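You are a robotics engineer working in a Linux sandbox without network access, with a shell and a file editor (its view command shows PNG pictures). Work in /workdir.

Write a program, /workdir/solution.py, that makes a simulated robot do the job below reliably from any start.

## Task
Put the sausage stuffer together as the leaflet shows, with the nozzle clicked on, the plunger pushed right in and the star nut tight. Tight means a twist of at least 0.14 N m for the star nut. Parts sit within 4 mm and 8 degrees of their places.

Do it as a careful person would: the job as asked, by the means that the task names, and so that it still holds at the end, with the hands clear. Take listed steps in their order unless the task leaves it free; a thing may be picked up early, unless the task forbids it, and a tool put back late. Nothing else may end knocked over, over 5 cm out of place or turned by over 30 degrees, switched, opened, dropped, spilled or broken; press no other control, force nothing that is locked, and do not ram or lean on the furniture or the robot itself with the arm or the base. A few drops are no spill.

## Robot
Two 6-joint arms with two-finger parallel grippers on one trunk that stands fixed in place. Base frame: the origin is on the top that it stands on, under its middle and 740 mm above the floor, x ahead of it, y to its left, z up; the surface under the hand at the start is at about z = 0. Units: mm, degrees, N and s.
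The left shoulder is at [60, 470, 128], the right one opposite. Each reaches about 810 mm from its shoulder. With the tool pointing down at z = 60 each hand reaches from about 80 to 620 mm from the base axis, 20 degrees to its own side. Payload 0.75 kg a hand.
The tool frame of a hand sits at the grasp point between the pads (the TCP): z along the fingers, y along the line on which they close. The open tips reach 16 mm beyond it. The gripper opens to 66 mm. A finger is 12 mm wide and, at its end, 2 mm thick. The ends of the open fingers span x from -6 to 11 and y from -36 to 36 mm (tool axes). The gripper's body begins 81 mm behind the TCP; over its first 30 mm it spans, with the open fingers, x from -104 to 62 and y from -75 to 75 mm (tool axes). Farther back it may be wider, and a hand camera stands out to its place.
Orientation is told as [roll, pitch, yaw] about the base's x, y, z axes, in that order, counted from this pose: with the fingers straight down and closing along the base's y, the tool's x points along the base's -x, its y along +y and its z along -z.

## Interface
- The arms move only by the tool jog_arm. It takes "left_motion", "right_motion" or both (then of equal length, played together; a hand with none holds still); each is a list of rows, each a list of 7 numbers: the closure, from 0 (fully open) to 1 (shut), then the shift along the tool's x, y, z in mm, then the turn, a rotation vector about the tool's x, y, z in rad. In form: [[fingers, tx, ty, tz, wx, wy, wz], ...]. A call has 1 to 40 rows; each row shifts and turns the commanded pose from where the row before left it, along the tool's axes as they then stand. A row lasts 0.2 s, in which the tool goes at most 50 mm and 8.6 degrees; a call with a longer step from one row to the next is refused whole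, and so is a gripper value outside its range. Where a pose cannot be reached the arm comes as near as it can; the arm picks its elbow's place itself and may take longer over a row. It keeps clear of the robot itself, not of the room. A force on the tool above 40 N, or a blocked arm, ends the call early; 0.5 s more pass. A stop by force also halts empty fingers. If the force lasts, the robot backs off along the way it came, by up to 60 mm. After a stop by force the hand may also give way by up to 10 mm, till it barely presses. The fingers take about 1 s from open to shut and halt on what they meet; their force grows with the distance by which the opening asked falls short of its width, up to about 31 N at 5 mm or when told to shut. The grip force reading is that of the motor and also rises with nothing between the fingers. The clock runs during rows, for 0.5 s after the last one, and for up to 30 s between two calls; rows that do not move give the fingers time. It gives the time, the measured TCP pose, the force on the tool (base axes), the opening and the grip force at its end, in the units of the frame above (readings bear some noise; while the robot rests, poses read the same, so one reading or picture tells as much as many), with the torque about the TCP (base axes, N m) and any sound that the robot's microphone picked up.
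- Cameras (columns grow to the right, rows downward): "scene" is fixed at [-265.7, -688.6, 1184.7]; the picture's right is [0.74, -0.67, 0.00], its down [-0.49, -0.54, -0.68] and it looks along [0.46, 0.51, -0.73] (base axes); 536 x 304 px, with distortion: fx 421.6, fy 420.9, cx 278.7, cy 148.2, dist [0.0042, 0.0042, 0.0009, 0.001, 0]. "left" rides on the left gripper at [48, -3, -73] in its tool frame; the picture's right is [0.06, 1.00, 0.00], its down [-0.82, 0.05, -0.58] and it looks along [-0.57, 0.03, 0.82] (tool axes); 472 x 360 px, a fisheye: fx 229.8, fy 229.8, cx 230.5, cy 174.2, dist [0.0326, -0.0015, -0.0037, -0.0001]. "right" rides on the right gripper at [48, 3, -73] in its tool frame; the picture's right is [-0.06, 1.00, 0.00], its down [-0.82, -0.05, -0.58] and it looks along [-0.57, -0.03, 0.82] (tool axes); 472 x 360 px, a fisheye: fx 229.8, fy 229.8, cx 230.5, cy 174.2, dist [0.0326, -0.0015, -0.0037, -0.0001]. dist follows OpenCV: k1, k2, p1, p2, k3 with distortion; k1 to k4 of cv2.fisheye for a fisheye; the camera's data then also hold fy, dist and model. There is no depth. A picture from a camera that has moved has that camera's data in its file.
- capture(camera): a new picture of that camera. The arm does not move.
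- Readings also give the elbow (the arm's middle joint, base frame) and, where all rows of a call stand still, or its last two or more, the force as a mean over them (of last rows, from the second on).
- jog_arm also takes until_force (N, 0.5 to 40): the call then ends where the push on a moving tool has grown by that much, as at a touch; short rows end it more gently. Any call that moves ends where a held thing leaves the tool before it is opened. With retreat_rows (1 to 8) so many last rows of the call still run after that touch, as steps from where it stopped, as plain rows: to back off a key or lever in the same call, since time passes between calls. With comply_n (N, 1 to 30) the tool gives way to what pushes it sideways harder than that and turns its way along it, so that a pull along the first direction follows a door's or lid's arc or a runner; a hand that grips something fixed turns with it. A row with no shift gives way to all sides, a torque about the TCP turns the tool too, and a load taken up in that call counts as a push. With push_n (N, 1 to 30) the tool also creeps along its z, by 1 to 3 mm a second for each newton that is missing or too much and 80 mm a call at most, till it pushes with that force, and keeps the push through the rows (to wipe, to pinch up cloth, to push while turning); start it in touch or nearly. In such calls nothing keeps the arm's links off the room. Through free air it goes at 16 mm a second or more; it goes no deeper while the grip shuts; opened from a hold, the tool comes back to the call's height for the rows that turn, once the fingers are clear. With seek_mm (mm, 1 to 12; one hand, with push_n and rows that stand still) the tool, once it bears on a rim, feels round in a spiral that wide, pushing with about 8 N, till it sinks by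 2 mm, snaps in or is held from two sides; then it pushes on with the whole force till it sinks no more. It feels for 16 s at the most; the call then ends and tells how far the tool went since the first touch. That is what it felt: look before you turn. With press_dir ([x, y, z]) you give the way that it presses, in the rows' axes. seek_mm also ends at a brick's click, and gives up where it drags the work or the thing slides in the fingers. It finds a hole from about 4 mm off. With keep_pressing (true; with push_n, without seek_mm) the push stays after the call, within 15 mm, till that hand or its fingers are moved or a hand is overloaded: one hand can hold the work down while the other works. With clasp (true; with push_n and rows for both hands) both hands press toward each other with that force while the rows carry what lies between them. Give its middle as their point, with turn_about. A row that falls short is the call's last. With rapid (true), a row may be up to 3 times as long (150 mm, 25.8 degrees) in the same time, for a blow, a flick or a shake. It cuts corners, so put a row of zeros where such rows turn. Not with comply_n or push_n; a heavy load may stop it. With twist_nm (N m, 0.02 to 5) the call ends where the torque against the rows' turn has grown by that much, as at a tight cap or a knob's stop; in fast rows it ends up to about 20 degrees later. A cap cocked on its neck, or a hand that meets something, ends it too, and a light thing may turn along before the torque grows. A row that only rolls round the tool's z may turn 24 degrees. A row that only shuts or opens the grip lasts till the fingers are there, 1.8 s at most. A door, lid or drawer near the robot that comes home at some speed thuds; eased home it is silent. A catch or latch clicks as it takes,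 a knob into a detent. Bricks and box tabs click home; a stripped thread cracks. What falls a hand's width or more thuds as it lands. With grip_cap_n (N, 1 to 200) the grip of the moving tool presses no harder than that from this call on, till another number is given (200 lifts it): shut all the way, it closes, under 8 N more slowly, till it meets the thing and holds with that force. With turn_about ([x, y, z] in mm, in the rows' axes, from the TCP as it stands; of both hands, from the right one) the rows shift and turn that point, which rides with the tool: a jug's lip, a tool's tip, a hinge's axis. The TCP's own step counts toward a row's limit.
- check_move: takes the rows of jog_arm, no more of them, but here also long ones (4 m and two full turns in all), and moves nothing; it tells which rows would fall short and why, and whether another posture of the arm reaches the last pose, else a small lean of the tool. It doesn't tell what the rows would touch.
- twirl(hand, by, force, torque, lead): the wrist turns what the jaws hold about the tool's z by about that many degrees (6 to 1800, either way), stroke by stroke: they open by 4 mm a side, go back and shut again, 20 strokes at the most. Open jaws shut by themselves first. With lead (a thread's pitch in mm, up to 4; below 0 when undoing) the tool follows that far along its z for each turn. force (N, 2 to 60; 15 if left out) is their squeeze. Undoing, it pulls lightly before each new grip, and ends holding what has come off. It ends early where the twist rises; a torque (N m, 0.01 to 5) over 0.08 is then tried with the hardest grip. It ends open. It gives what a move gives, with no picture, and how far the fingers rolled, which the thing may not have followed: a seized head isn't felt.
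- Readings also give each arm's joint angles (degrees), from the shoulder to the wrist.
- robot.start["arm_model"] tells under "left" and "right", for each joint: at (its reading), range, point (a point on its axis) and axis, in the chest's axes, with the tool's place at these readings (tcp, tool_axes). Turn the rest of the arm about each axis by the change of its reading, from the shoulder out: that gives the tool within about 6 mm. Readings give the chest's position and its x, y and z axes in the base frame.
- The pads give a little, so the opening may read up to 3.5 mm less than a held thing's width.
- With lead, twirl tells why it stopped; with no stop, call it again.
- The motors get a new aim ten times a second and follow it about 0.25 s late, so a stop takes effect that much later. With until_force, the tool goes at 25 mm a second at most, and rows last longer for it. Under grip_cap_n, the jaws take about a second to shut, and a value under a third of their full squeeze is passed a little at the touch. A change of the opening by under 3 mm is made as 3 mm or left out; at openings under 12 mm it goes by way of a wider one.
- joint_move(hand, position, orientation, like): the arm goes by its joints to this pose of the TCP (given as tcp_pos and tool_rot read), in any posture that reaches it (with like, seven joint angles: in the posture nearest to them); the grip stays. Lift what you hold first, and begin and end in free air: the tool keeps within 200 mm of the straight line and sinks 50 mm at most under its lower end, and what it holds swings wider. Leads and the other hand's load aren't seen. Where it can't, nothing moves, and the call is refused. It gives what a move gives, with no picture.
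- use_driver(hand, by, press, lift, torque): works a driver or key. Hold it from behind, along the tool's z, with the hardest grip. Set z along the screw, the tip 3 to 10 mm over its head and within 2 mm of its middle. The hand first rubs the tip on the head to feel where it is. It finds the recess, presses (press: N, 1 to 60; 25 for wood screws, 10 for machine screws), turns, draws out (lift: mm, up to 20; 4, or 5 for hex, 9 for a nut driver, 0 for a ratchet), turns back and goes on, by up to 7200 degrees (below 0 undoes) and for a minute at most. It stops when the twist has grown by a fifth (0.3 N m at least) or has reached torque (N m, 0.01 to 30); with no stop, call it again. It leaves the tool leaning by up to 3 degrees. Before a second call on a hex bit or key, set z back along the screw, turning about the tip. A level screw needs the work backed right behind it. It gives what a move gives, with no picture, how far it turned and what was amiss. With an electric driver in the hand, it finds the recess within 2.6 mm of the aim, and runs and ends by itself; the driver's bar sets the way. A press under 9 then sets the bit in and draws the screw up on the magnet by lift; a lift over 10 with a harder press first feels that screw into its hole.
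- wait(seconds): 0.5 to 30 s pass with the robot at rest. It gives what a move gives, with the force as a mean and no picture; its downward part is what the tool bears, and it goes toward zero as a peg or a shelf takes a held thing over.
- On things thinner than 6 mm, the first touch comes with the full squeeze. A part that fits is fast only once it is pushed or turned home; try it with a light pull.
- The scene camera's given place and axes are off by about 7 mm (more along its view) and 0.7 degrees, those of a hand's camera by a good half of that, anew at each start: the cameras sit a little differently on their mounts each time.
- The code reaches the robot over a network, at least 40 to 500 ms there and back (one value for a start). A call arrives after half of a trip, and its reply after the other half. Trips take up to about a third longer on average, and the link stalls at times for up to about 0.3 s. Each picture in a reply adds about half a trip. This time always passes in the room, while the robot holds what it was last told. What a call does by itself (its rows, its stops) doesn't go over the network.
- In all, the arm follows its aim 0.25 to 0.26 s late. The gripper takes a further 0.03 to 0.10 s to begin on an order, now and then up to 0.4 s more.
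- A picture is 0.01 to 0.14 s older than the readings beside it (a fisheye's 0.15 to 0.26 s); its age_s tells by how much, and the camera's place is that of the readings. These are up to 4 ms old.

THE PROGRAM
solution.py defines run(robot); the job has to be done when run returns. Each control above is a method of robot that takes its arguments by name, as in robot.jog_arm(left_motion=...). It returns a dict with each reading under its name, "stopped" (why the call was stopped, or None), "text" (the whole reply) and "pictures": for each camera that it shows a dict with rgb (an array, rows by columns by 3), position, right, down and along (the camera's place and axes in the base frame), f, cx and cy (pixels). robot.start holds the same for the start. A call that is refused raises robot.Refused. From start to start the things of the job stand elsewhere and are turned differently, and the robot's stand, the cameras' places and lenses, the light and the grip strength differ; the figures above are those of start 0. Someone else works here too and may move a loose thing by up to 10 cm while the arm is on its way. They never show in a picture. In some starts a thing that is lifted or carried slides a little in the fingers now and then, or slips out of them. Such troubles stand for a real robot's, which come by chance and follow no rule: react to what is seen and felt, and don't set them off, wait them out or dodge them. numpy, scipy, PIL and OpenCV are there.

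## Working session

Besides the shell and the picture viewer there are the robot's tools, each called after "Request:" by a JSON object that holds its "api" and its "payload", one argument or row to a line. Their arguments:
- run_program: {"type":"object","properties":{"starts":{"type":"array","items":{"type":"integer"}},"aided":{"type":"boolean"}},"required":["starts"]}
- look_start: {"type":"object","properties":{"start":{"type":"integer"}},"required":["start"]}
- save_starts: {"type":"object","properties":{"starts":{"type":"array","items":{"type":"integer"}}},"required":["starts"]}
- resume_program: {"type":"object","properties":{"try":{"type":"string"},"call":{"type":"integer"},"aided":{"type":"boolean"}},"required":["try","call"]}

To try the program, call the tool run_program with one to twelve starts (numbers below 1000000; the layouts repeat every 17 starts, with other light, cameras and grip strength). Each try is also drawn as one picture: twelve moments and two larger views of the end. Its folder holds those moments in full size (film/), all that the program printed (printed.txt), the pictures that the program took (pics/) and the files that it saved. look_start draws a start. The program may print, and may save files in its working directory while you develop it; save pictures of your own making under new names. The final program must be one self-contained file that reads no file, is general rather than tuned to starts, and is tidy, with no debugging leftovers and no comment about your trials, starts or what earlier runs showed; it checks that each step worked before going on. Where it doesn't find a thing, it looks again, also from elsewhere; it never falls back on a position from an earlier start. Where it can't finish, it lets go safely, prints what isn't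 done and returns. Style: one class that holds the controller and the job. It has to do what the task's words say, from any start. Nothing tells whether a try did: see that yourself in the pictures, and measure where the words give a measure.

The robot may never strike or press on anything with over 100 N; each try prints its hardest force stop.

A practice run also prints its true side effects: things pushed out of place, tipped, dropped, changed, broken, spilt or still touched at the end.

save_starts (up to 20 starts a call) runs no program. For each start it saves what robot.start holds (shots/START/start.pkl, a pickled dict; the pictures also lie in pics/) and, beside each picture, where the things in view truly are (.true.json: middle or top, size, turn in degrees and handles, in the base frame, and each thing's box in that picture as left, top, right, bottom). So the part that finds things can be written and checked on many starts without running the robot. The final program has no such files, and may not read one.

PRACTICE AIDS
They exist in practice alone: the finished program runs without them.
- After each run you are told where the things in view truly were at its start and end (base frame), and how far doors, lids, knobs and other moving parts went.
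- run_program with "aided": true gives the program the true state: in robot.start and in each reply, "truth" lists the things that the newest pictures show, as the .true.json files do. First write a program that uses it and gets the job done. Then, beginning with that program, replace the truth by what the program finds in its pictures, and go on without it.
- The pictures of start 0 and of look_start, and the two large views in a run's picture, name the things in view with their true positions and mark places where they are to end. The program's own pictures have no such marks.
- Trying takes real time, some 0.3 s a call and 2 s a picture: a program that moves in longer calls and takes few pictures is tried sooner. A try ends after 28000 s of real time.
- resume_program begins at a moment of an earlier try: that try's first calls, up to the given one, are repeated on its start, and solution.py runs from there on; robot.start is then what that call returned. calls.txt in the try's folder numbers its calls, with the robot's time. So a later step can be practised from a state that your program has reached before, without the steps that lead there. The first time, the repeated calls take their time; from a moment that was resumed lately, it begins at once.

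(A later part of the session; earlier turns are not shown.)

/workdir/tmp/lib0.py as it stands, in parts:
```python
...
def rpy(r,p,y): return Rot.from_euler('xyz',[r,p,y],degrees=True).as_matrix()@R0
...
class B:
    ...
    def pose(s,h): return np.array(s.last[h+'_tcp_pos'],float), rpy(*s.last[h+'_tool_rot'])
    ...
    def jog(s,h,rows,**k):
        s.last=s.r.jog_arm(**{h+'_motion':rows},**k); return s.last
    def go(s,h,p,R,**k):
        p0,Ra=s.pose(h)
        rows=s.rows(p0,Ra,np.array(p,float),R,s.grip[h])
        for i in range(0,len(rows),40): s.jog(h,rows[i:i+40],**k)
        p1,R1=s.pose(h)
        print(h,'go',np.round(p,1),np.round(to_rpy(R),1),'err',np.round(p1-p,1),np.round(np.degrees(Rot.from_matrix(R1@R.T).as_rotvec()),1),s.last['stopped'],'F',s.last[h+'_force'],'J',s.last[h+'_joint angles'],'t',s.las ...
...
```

View /workdir/start0/pics/000_scene.png

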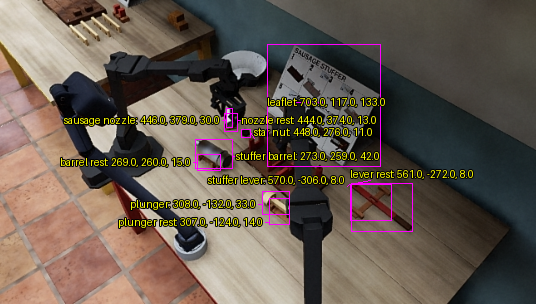

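View /workdir/tmp/p_barrel.png

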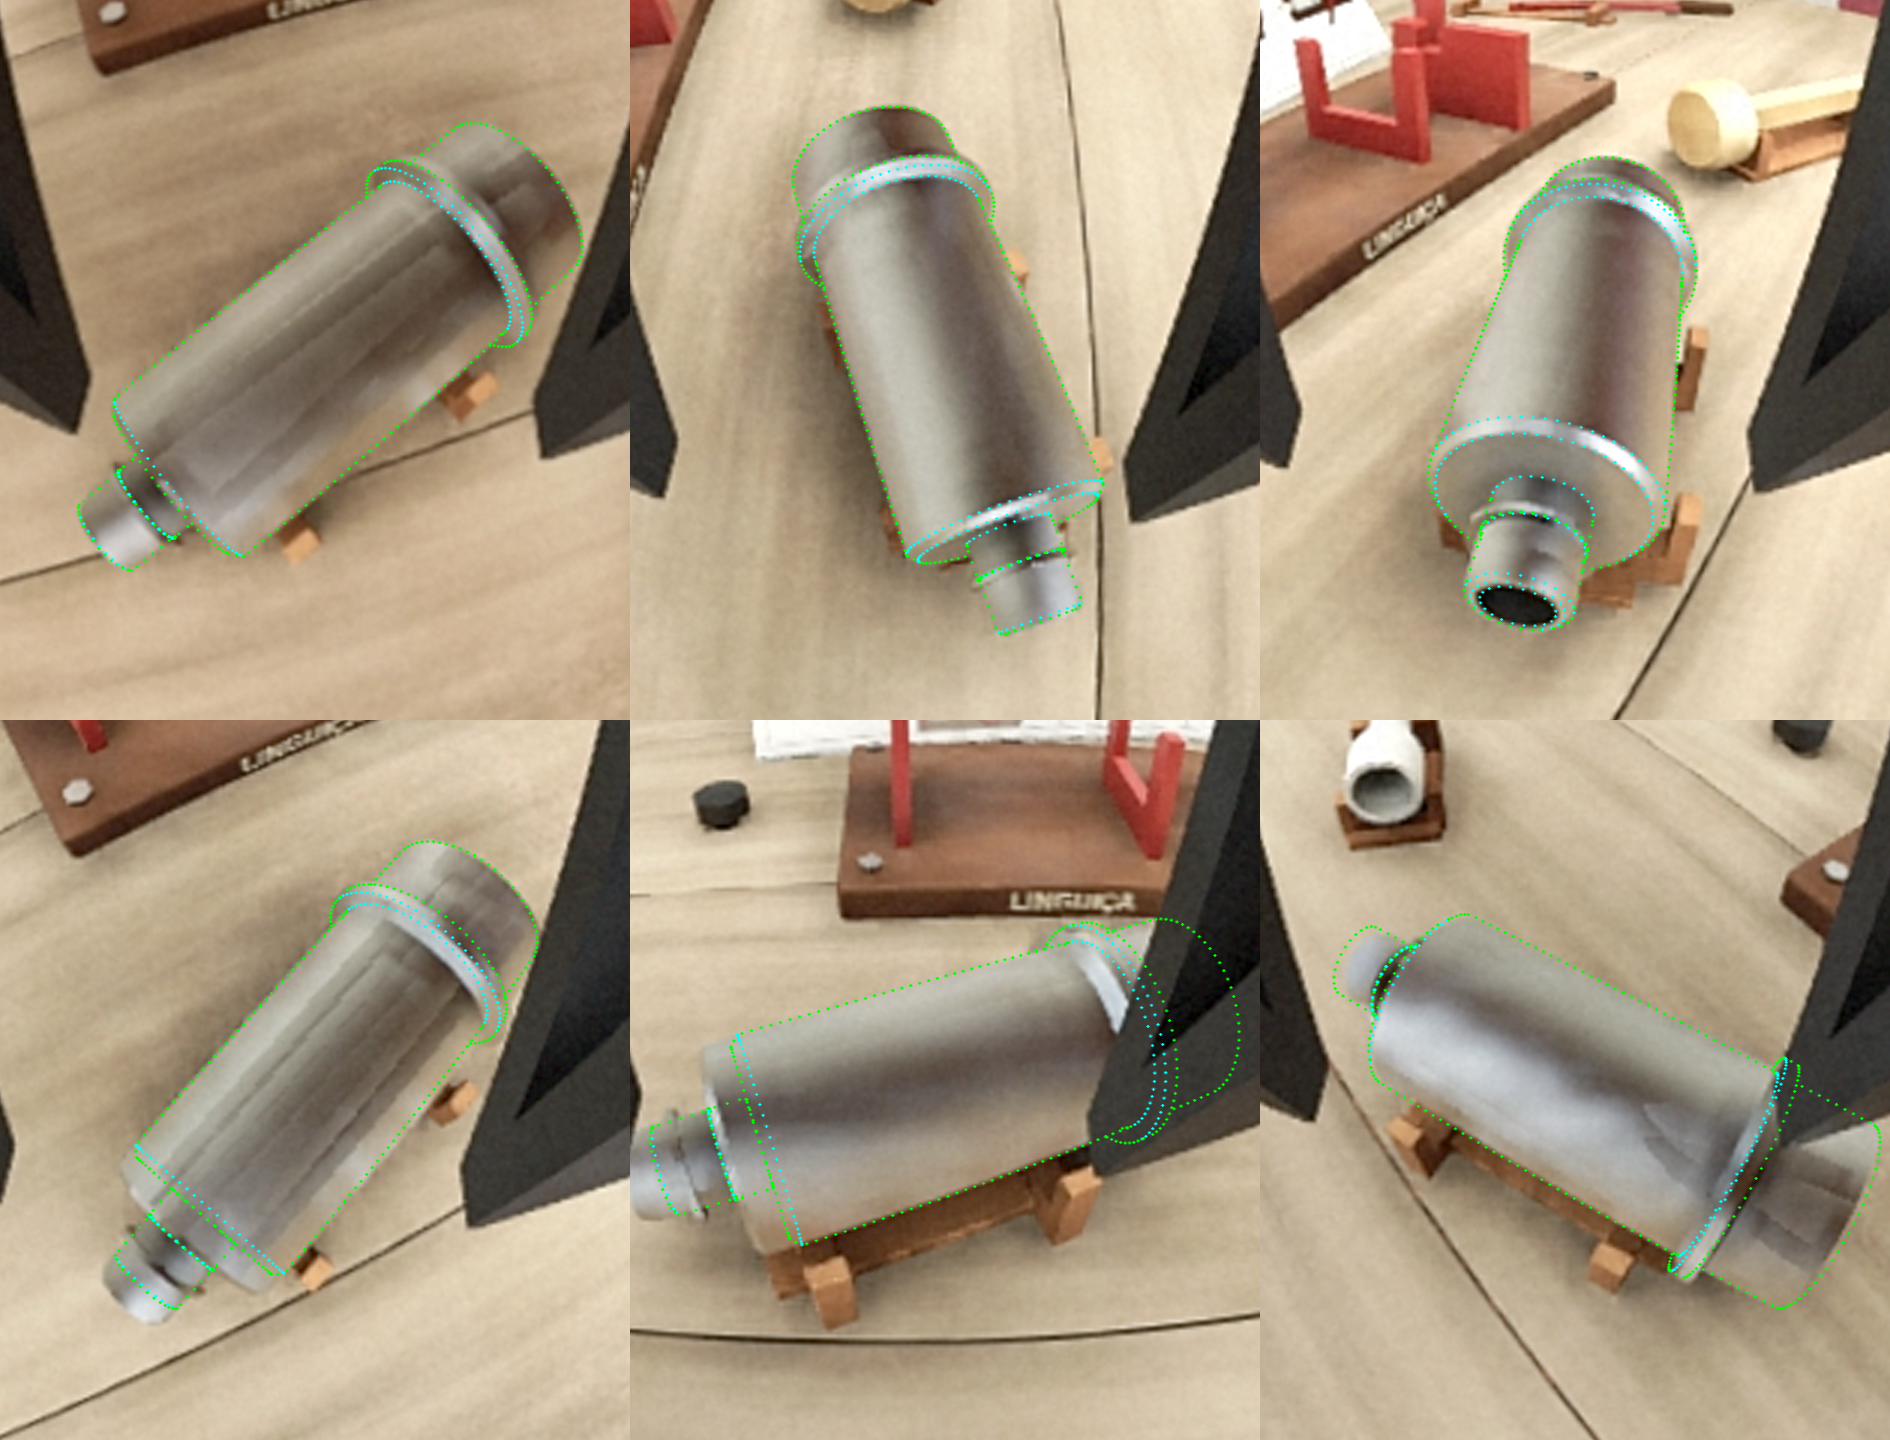

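View /workdir/tmp/p_nozzle.png

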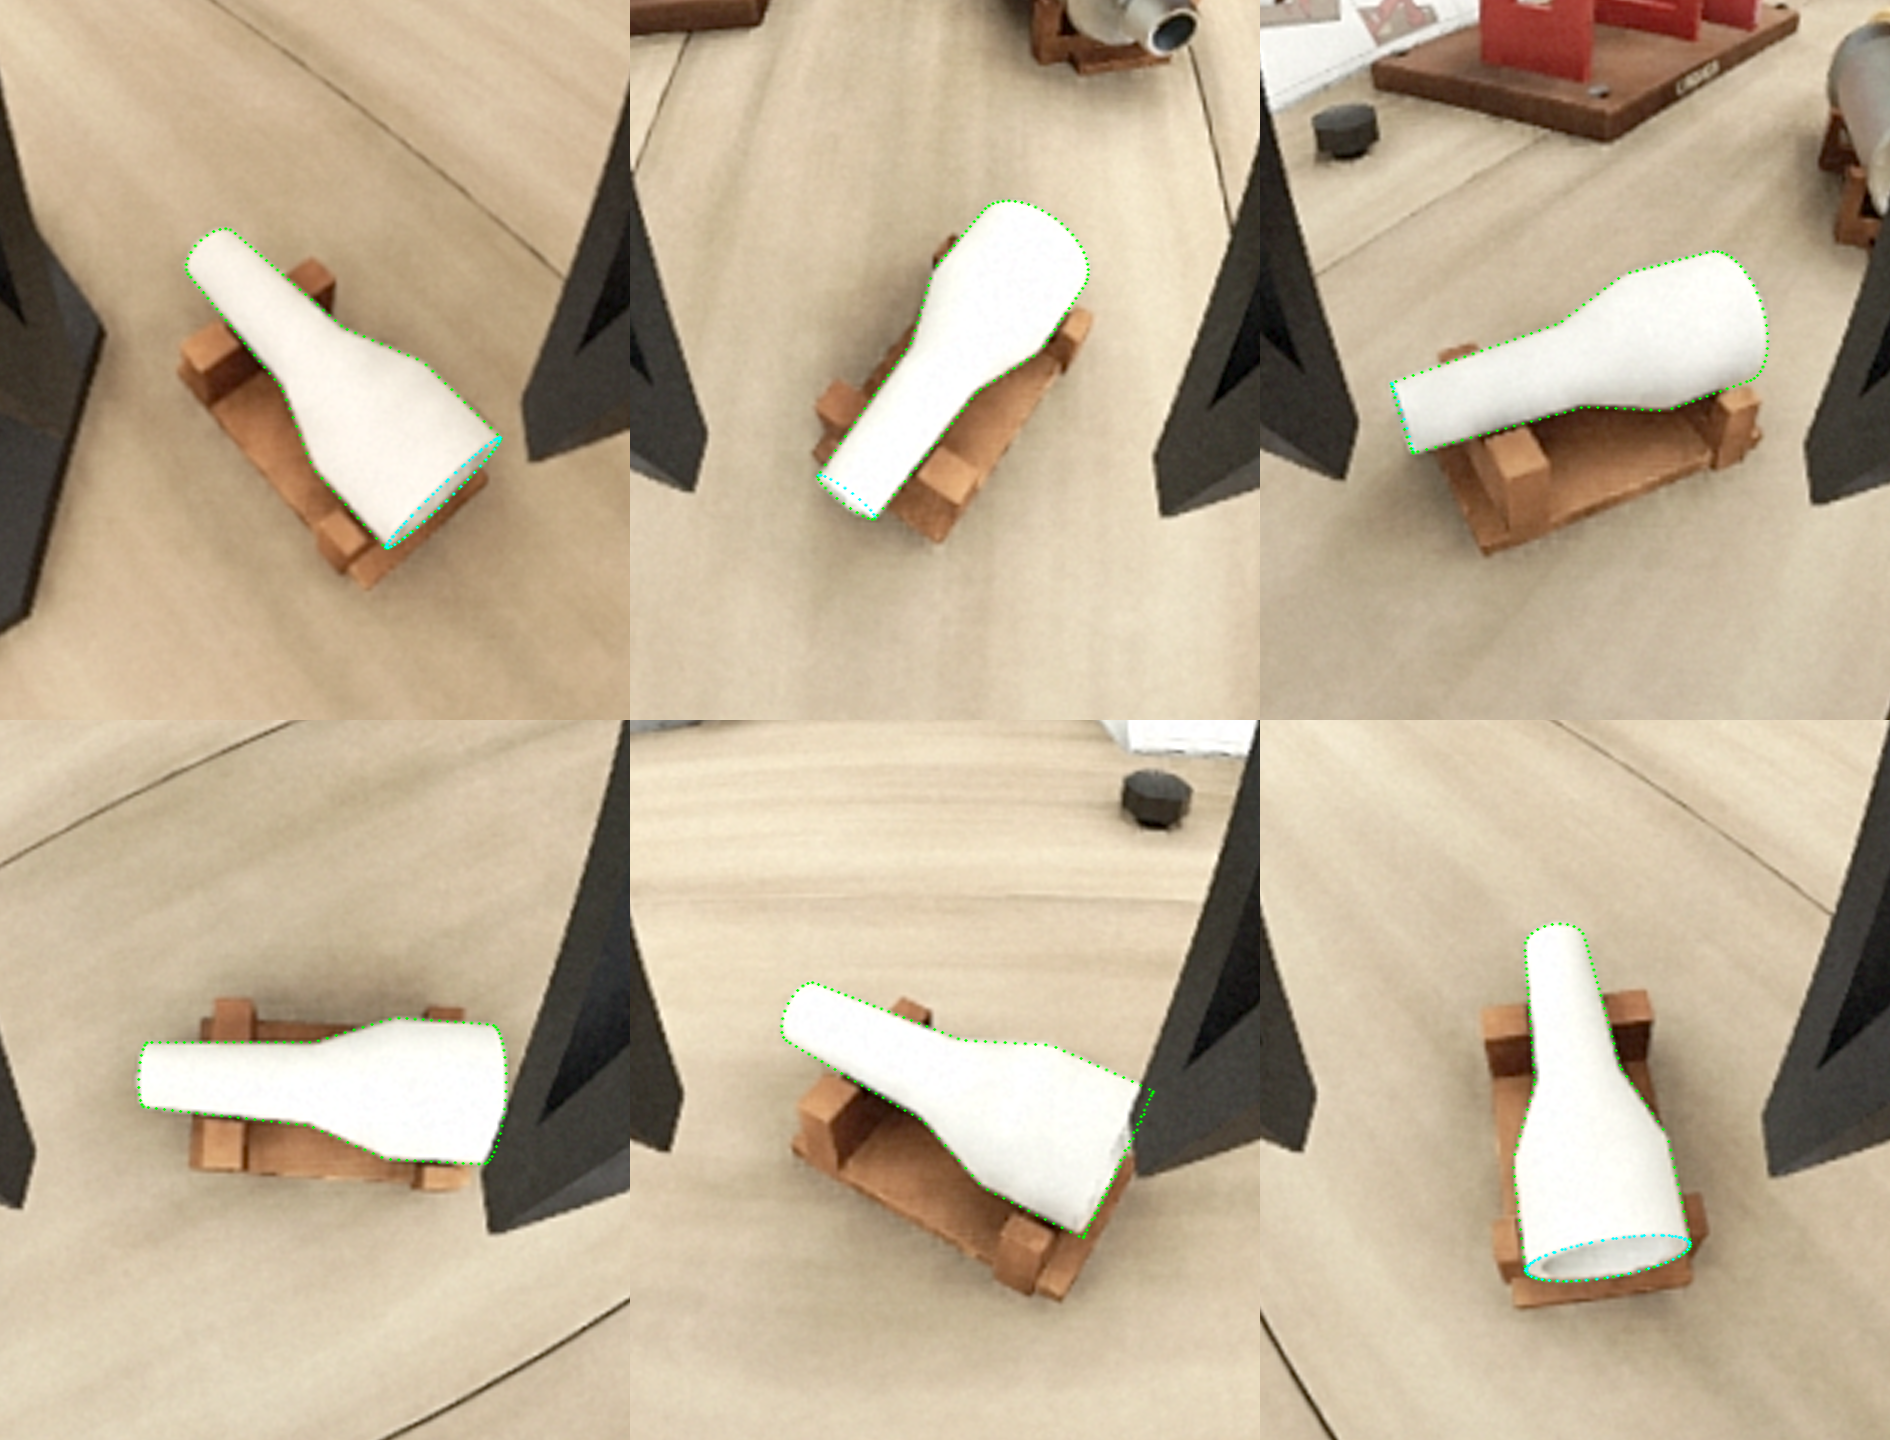

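View /workdir/tmp/p_plunger.png

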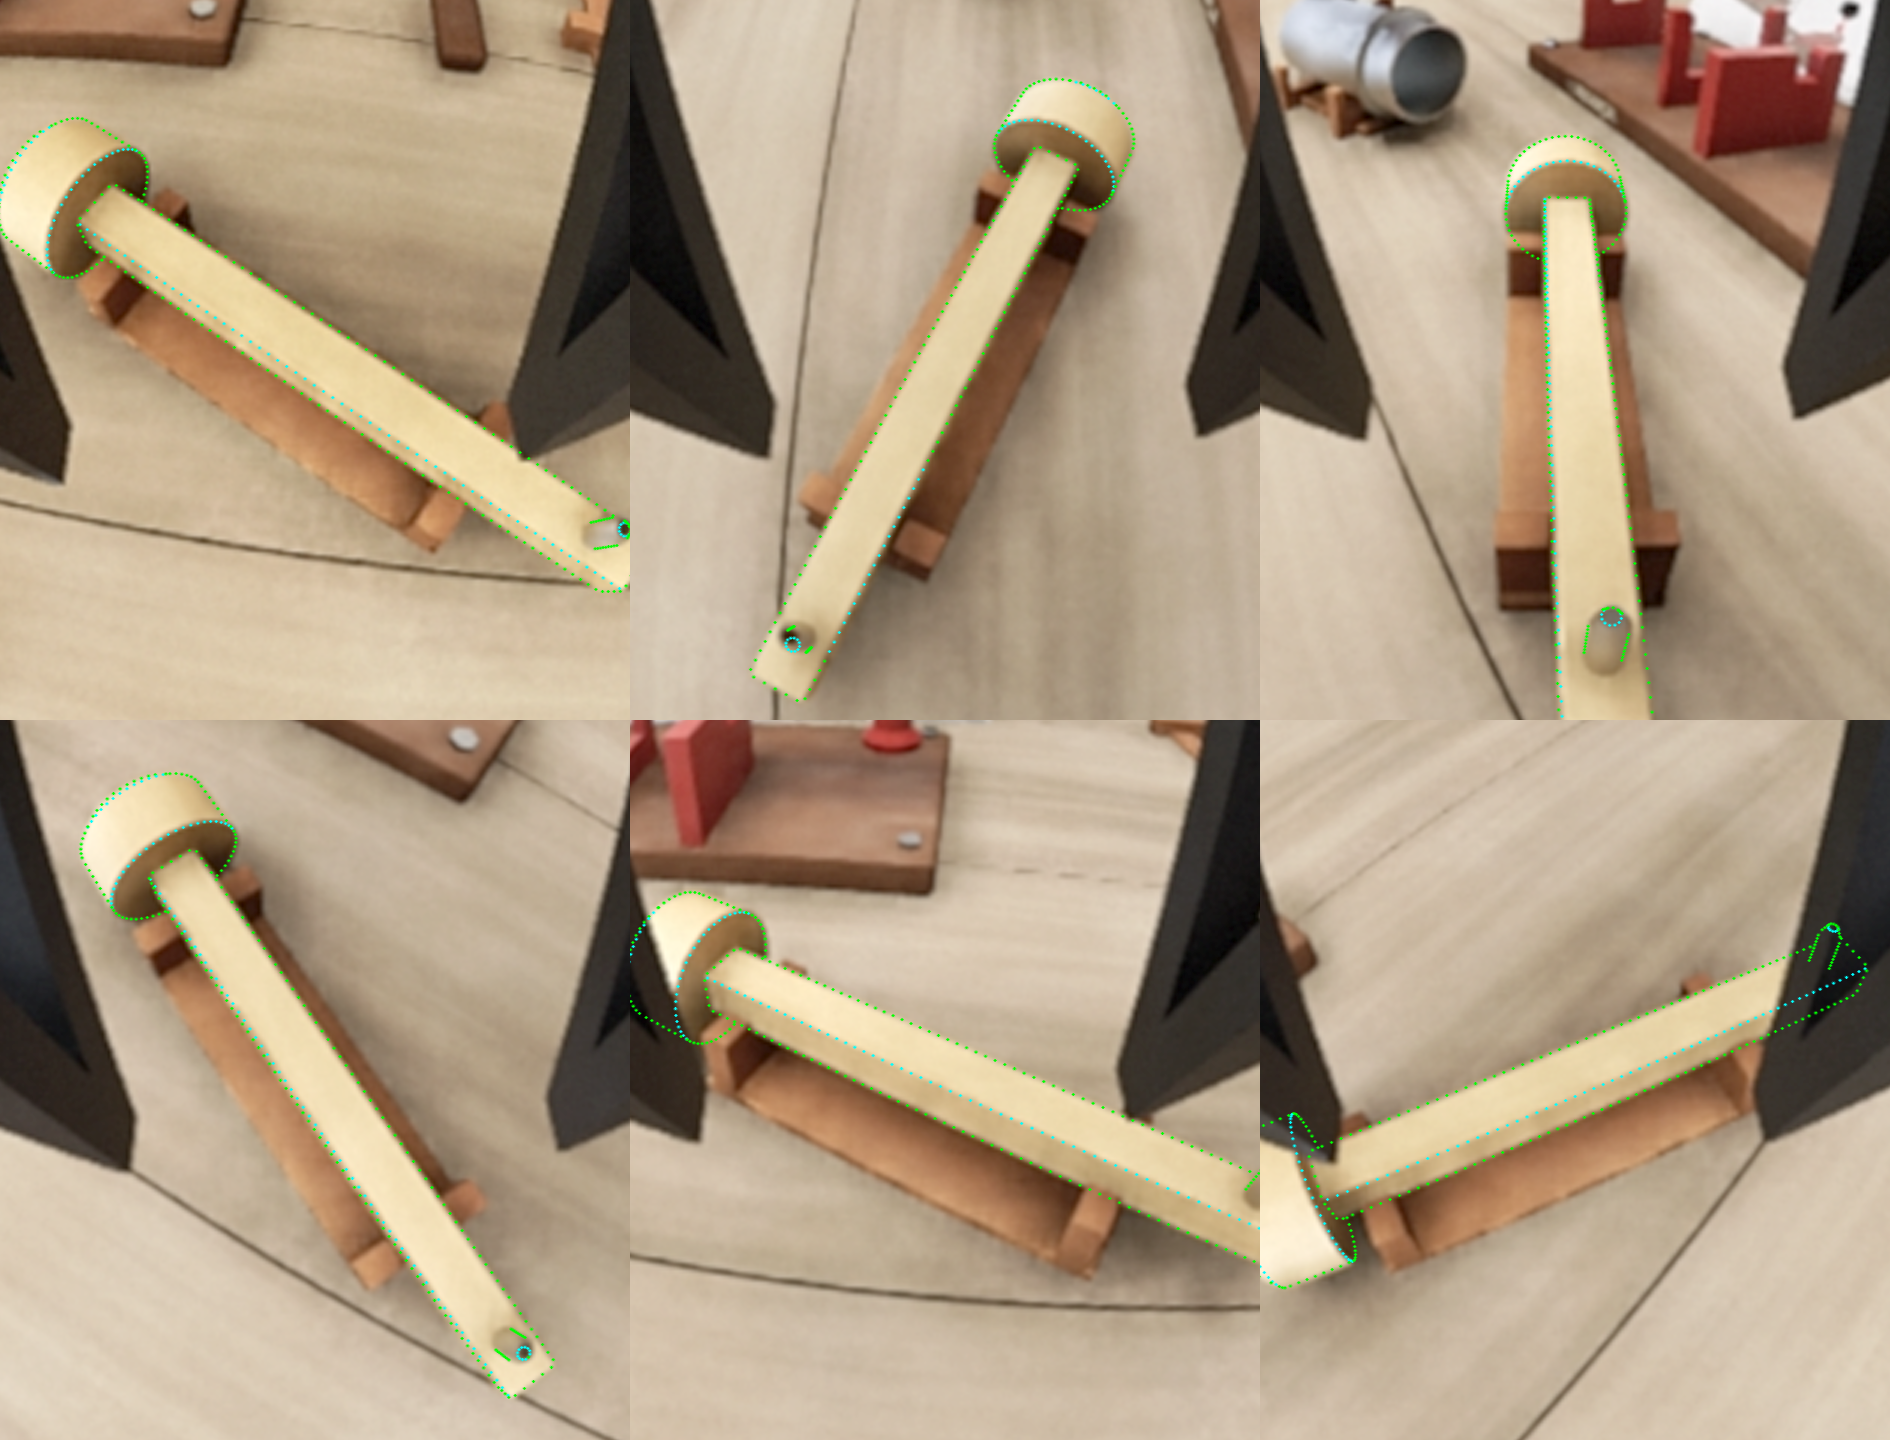

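View /workdir/tmp/p_lever.png

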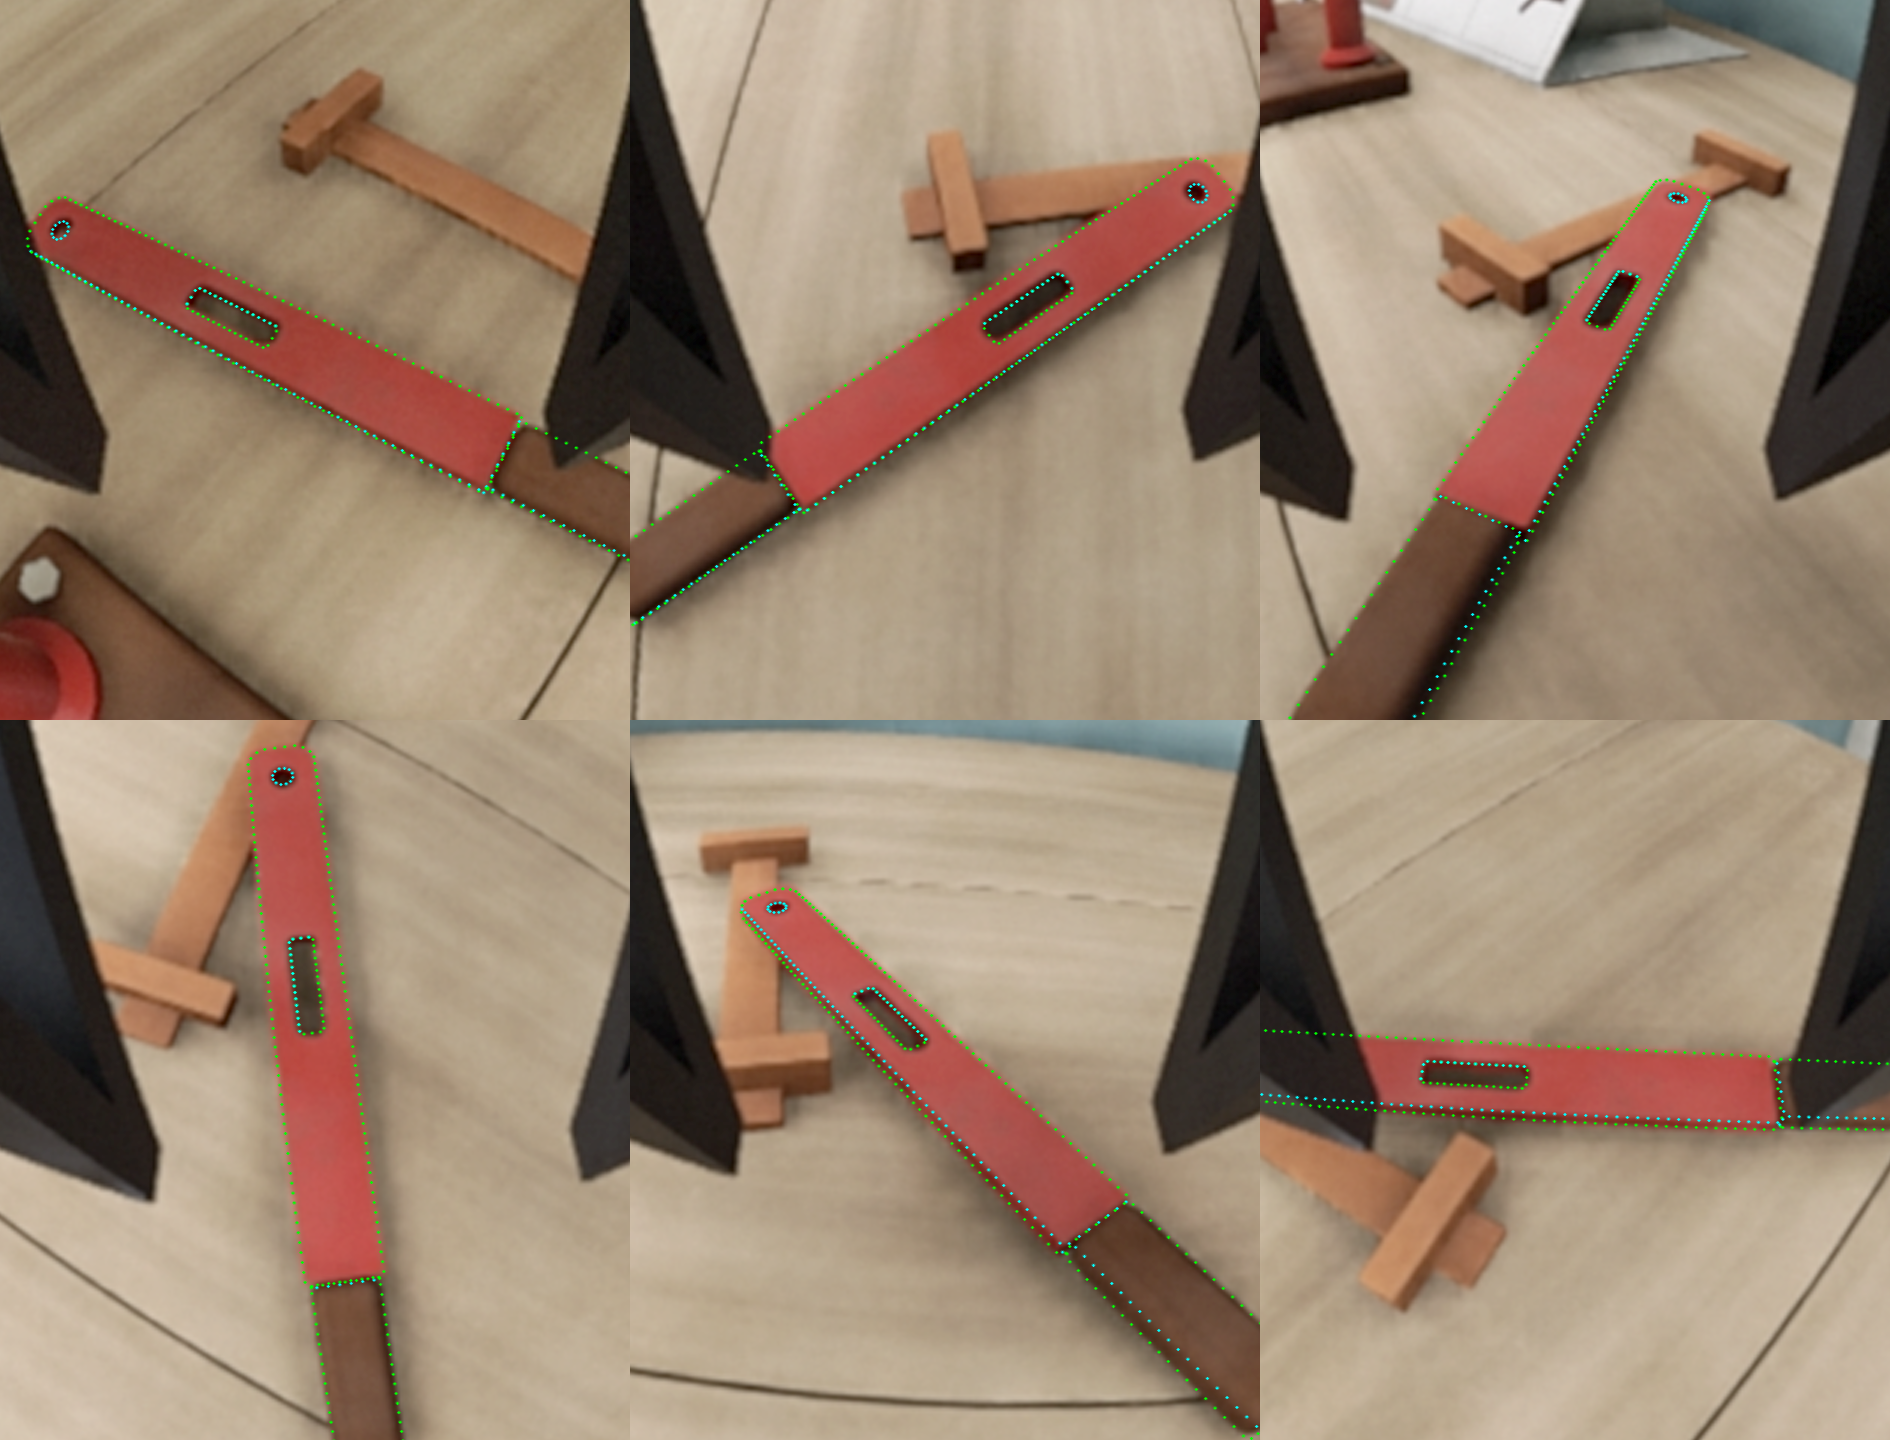

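View /workdir/tmp/p_nut.png

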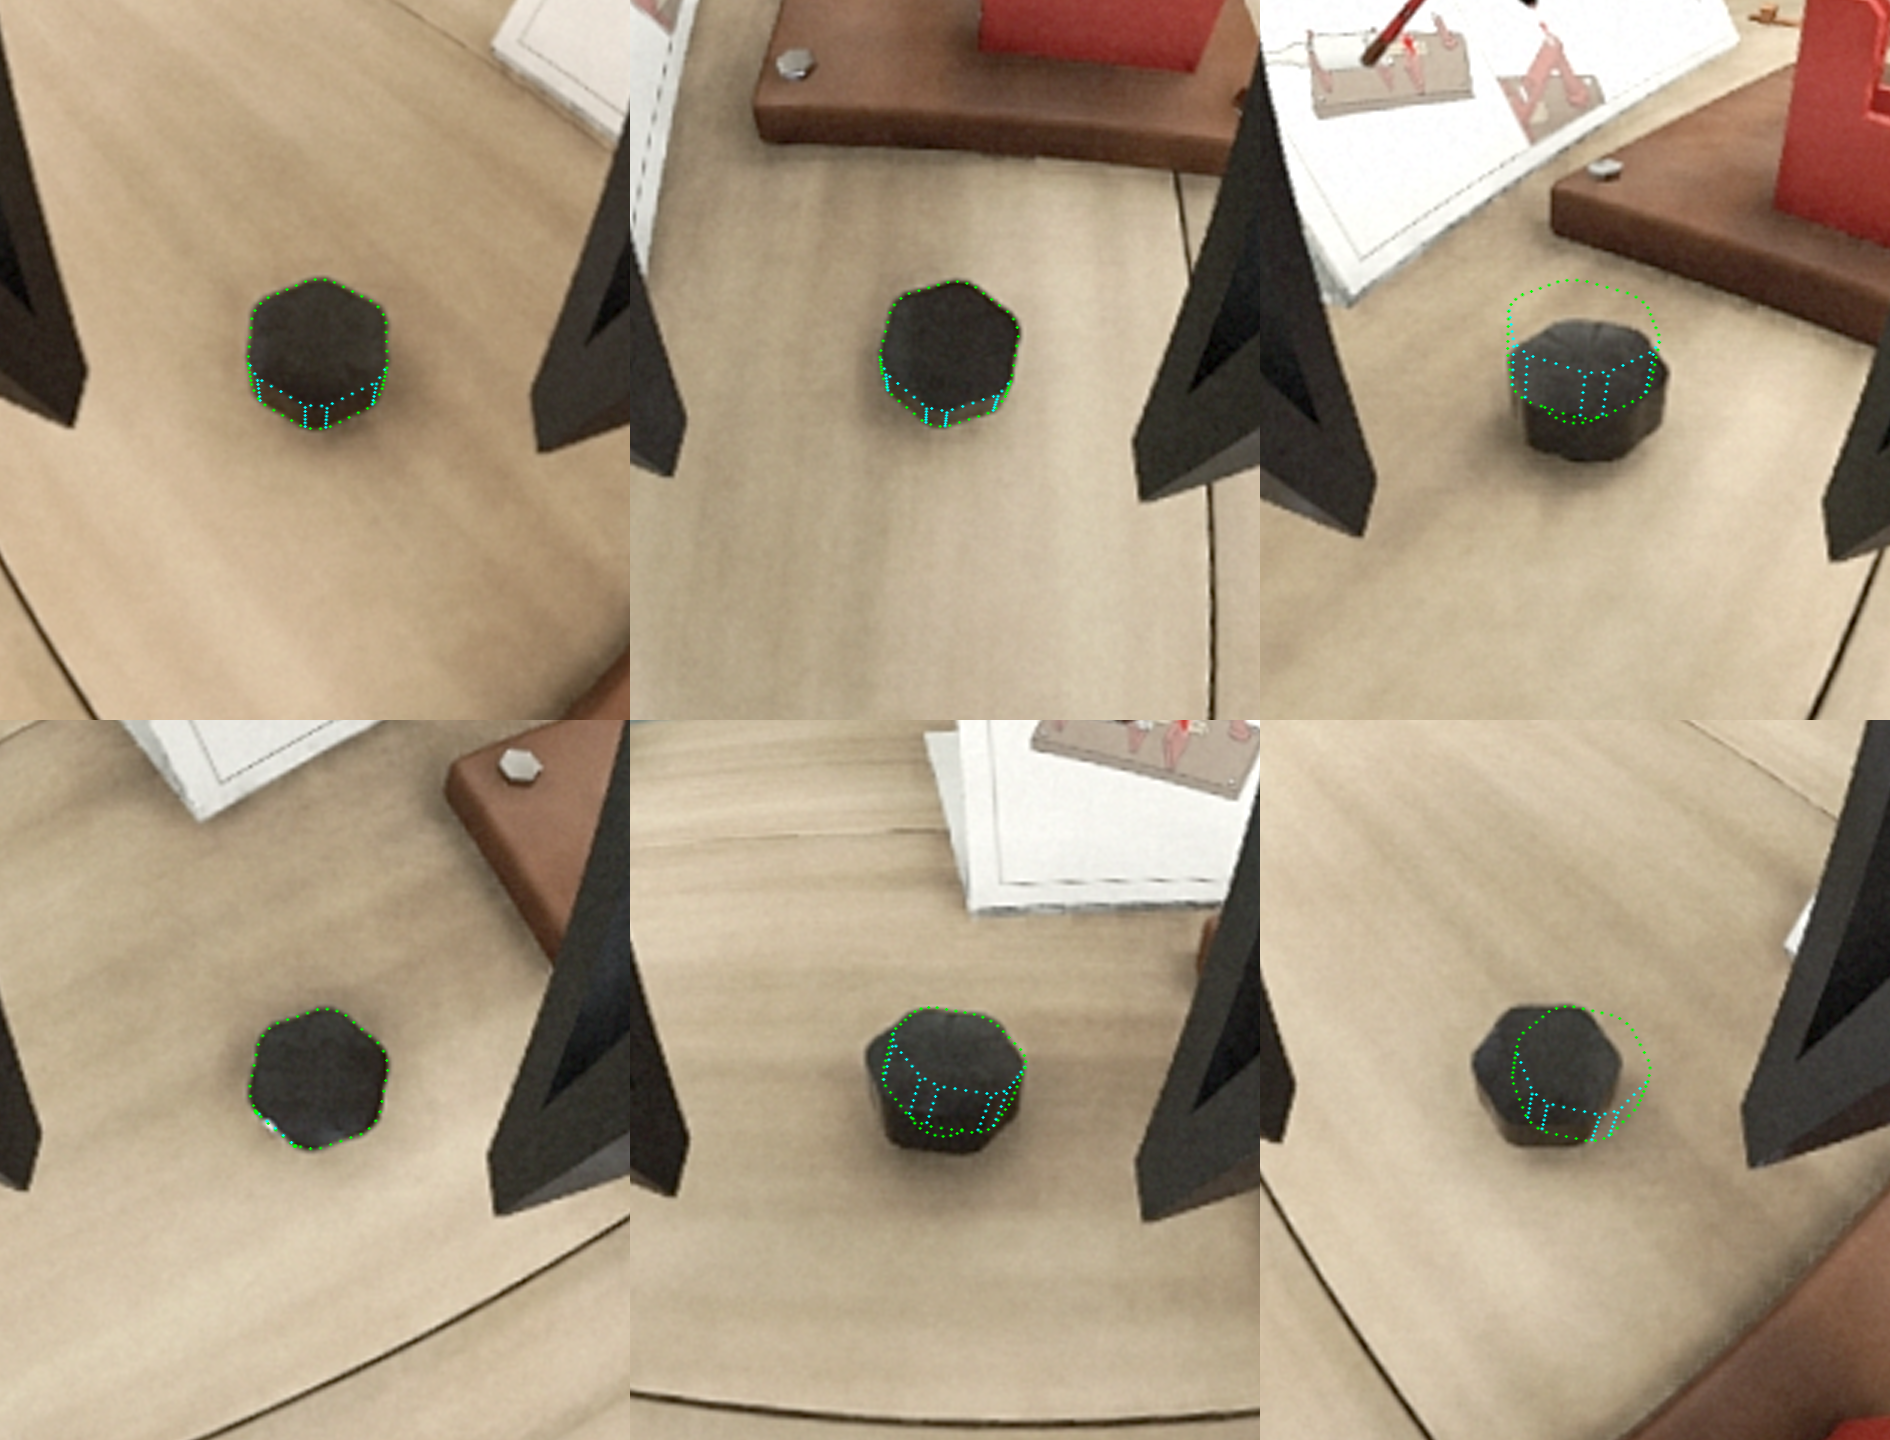

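```bash
cd /workdir; python3 -c "
import pickle
s=pickle.load(open('shots/0/start.pkl','rb'))
for j in s['arm_model']['right']['joints'] if 'joints' in s['arm_model']['right'] else s['arm_model']['right'].items(): print(j)
print(s['text'][:1500])
"
cat tmp/lib0.py > solution.py; cat >> solution.py <<'E'
def run(robot):
    b=B(robot); h='right'
    b.go('left',[300,400,300],rpy(0,0,0))
    tgt=np.array([450,-80,110.]); R=rpy(0,0,45)
    b.go(h,tgt,R)
    def step(d,n=1,pad=0,**k):
        p0,R0_=b.pose(h); t=b.last['time_s']
        b.jog(h,[[0,*map(float,R0_.T@np.array(d)/n),0,0,0]]*n+[[0]*7]*pad,**k)
        p1,R1=b.pose(h)
        print(d,'->',np.round(p1-p0,1),'at',np.round(p1-tgt,1),np.round(np.degrees(Rot.from_matrix(R1@R.T).as_rotvec()),1),b.last[h+'_force'],b.last[h+'_torque'],round(b.last['time_s']-t,2),b.last['stopped'])
    for ax in range(3):
        e=np.eye(3)[ax]
        for s in [1]*8+[-1]*14+[1]*6: step(s*e)
        print()
    def dither(a,w,seq):
        rows=[];prev=0
        for s in seq:
            rows.append([0,*map(float,np.array(a)*(s-prev)),*map(float,np.array(w)*(s-prev))]); prev=s
        b.jog(h,rows); p1,R1=b.pose(h)
        print('dither',np.round(p1-tgt,1),np.round(np.degrees(Rot.from_matrix(R1@R.T).as_rotvec()),1),b.last[h+'_force'])
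    for k in range(3):
        for a in ([8,0,0],[0,8,0],[0,0,8]): dither(a,[0,0,0],[1,1,-.8,-.8,.6,.6,-.45,-.45,.3,.3,-.15,-.15,0])
    print(b.last['text'])
E
```

```text
('at', [53.25, 25.29, 0.0, 50.07, 0.0, 105.66, 53.02])
('range', [[-175.0, 175.0], [-104.0, 70.0], [0.0, 0.0], [2.0, 178.0], [-175.0, 175.0], [-105.0, 126.0], [-175.0, 175.0]])
('point', [[60.0, -470.0, -48.0], [60.0, -470.0, 0.0], [60.0, -470.0, 0.0], [168.9, -324.2, 245.8], [284.7, -169.1, 296.4], [342.6, -91.6, 321.7], [341.5, -93.1, 216.9]])
('axis', [[0.0, 0.0, 1.0], [-0.8012, 0.5983, 0.0], [0.0, 0.0, 0.0], [-0.8012, 0.5983, 0.0], [0.5789, 0.7752, 0.2528], [-0.8013, 0.5983, 0.0], [-0.0107, -0.0142, -0.9998]])
('slides', [False, False, False, False, False, False, False])
('tcp', [340.5, -94.4, 122.0])
('tool_axes', [[-0.9999, -0.0031, 0.0099], [-0.0033, 0.9999, -0.0142], [-0.0099, -0.0142, -0.9999]])
time_s: 0.0
left_tcp_pos: [307.4, 174.3, 251.0]
left_tool_rot: [0.8, 0.6, -0.1]
left_force: [-0.6, 0.1, 0.6]
left_torque: [-0.01, -0.03, -0.02]
left_grip_width: 65.9
left_finger_force: 0.1
left_joint angles: [50.1, 6.0, 0.0, 78.2, 0.0, 96.8, 49.9]
left_elbow: [118.0, 401.0, 420.0]
right_tcp_pos: [340.4, -94.4, 250.0]
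right_tool_rot: [-0.8, 0.6, 0.2]
right_force: [0.5, 0.4, 0.1]
right_torque: [-0.02, 0.04, 0.0]
right_grip_width: 65.9
right_finger_force: 0.1
right_joint angles: [53.2, 25.3, 0.0, 50.1, 0.0, 105.7, 53.0]
right_elbow: [169.0, -324.0, 374.1]
chest position: [-0.0, 0.2, 128.1]
chest axes: [[1.0, 0.0, 0.0], [0.0, 1.0, 0.0], [0.0, 0.0, 1.0]]
```

Request:
{"api": "run_program", "payload": {
  "starts": [0]
}}

```text
start 0: the program ran to its end; ended at 99 s after 95 calls; force stops 0; side effects: none; picture: runs/006_start0/film.png
truly, at the start (base frame, mm): stuffer barrel middle [273.0, 259.0, 42.0], turned 10.0 degrees; plunger middle [308.0, -132.0, 33.0], turned -83.0 degrees; stuffer lever middle [570.0, -306.0, 8.0], turned -90.0 degrees; sausage nozzle middle [446.0, 379.0, 30.0], turned -141.0 degrees; star nut middle [448.0, 276.0, 11.0], turned 154.0 degrees; plunger rest middle [307.0, -124.0, 14.0], turned -83.0 degrees; barrel rest middle [269.0, 260.0, 15.0], turned -80.0 degrees; nozzle rest middle [444.0, 374.0, 13.0], turned -121.0 degrees; lever rest middle [561.0, -272.0, 8.0], turned 180.0 degrees; leaflet middle [703.0, 117.0, 133.0], turned -89.0 degrees
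truly, at the end (base frame, mm): stuffer barrel middle [273.0, 259.0, 42.0], turned 10.0 degrees; plunger middle [308.0, -132.0, 33.0], turned -83.0 degrees; stuffer lever middle [570.0, -306.0, 8.0], turned -90.0 degrees; sausage nozzle middle [446.0, 379.0, 30.0], turned -141.0 degrees; star nut middle [448.0, 276.0, 11.0], turned 154.0 degrees; plunger rest middle [307.0, -124.0, 14.0], turned -83.0 degrees; lever rest middle [561.0, -272.0, 8.0], turned 180.0 degrees; leaflet middle [703.0, 117.0, 133.0], turned -89.0 degrees; barrel rest middle [269.0, 260.0, 15.0], turned -80.0 degrees; nozzle rest middle [444.0, 374.0, 13.0], turned -121.0 degrees
-> [-0.1 -0.2 -1.6] at [2.4 1.5 0.7] [ 0.4 -0.2  0. ] [3.0, 3.6, 2.7] [-0.09, 0.06, -0.01] 0.9 None
[-0. -0. -1.] -> [-0.2  0.  -1.6] at [ 2.2  1.5 -0.9] [ 0.3 -0.1  0. ] [3.4, 3.9, 2.0] [-0.12, 0.07, 0.04] 0.7 None
[-0. -0. -1.] -> [ 0.   0.  -0.2] at [ 2.2  1.5 -1.1] [ 0.3 -0.1  0. ] [-1.5, -2.2, -0.2] [-0.04, 0.03, -0.01] 0.8 None
[-0. -0. -1.] -> [ 0.1  0.2 -0.1] at [ 2.3  1.7 -1.2] [ 0.3 -0.1  0. ] [0.6, 1.3, 1.4] [-0.1, 0.08, 0.04] 0.8 None
[-0. -0. -1.] -> [ 0.5  0.3 -0.1] at [ 2.8  2.  -1.3] [ 0.4 -0.3  0. ] [1.3, 0.9, 2.2] [-0.09, 0.08, -0.01] 0.7 None
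[0. 0. 1.] -> [-0.1  0.  -0.2] at [ 2.7  2.  -1.5] [ 0.4 -0.2  0. ] [0.7, 1.5, 2.3] [-0.14, 0.08, 0.01] 0.8 None
[0. 0. 1.] -> [ 0.  -0.1 -0.2] at [ 2.7  1.9 -1.7] [ 0.4 -0.2  0. ] [3.6, 1.5, 2.1] [-0.12, 0.09, -0.03] 0.8 None
[0. 0. 1.] -> [-0.1 -0.1 -0.1] at [ 2.6  1.8 -1.8] [ 0.4 -0.2  0. ] [-0.6, -1.5, -1.1] [0.07, -0.08, 0.03] 0.8 None
[0. 0. 1.] -> [-1.  -1.   0.2] at [ 1.6  0.8 -1.6] [ 0.1  0.1 -0. ] [-3.1, -4.3, -1.2] [0.06, -0.1, 0.0] 0.8 None
[0. 0. 1.] -> [0.  0.  0.1] at [ 1.6  0.8 -1.5] [ 0.1  0.1 -0. ] [-3.7, -3.3, -0.5] [0.1, -0.11, 0.03] 0.7 None
[0. 0. 1.] -> [-0.4 -0.3  0. ] at [ 1.2  0.5 -1.5] [ 0.   0.1 -0. ] [-4.4, -3.2, -1.8] [0.03, -0.06, 0.02] 0.8 None

dither [ 1.3  1.1 -1.9] [-0.1  0.3 -0. ] [-1.2, -1.9, -1.3]
dither [ 0.3  1.5 -5. ] [-0.2  0.4 -0. ] [7.0, 7.9, 1.9]
dither [ 0.7  1.5 -4.7] [-0.1  0.3  0.1] [4.2, 5.0, 1.3]
dither [ 1.   2.  -7.4] [-0.4  0.6  0.1] [7.5, 7.3, 1.6]
dither [ 0.5  0.9 -8.2] [-0.6  0.7 -0. ] [-0.1, -0.2, -2.4]
dither [ 0.5  0.9 -6.8] [-0.4  0.6 -0. ] [0.3, 0.8, -0.7]
dither [ 1.3  1.8 -4.1] [-0.2  0.4 -0. ] [-2.0, -2.0, -1.2]
dither [-0.5  1.4 -9. ] [-0.5  0.6 -0. ] [8.5, 9.0, 1.2]
dither [ 0.4  2.  -4.4] [-0.3  0.4  0.1] [5.9, 6.8, 1.8]
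time_s: 98.5
left_tcp_pos: [301.8, 400.3, 299.1]
left_tool_rot: [-0.6, -0.1, 0.1]
left_force: [-0.3, -0.7, 0.3]
left_torque: [0.05, 0.01, 0.03]
left_grip_width: 65.9
left_finger_force: 0.0
left_joint angles: [15.6, -19.0, 0.0, 95.9, 0.6, 102.9, 15.8]
left_elbow: [20.0, 481.1, 430.9]
right_tcp_pos: [450.4, -78.0, 105.6]
right_tool_rot: [0.1, 0.5, 45.1]
right_force: [5.9, 6.8, 1.8]
right_torque: [-0.09, 0.1, 0.03]
right_grip_width: 65.9
right_finger_force: 0.0
right_joint angles: [45.1, 45.3, 0.0, 43.0, 0.1, 92.2, 0.0]
right_elbow: [240.0, -289.1, 297.0]
right joints allow a turn about the tool's z of: [170.0, -170.0]
chest position: [-0.0, 0.2, 128.1]
chest axes: [[1.0, 0.0, 0.0], [0.0, 1.0, 0.0], [0.0, 0.0, 1.0]]
```

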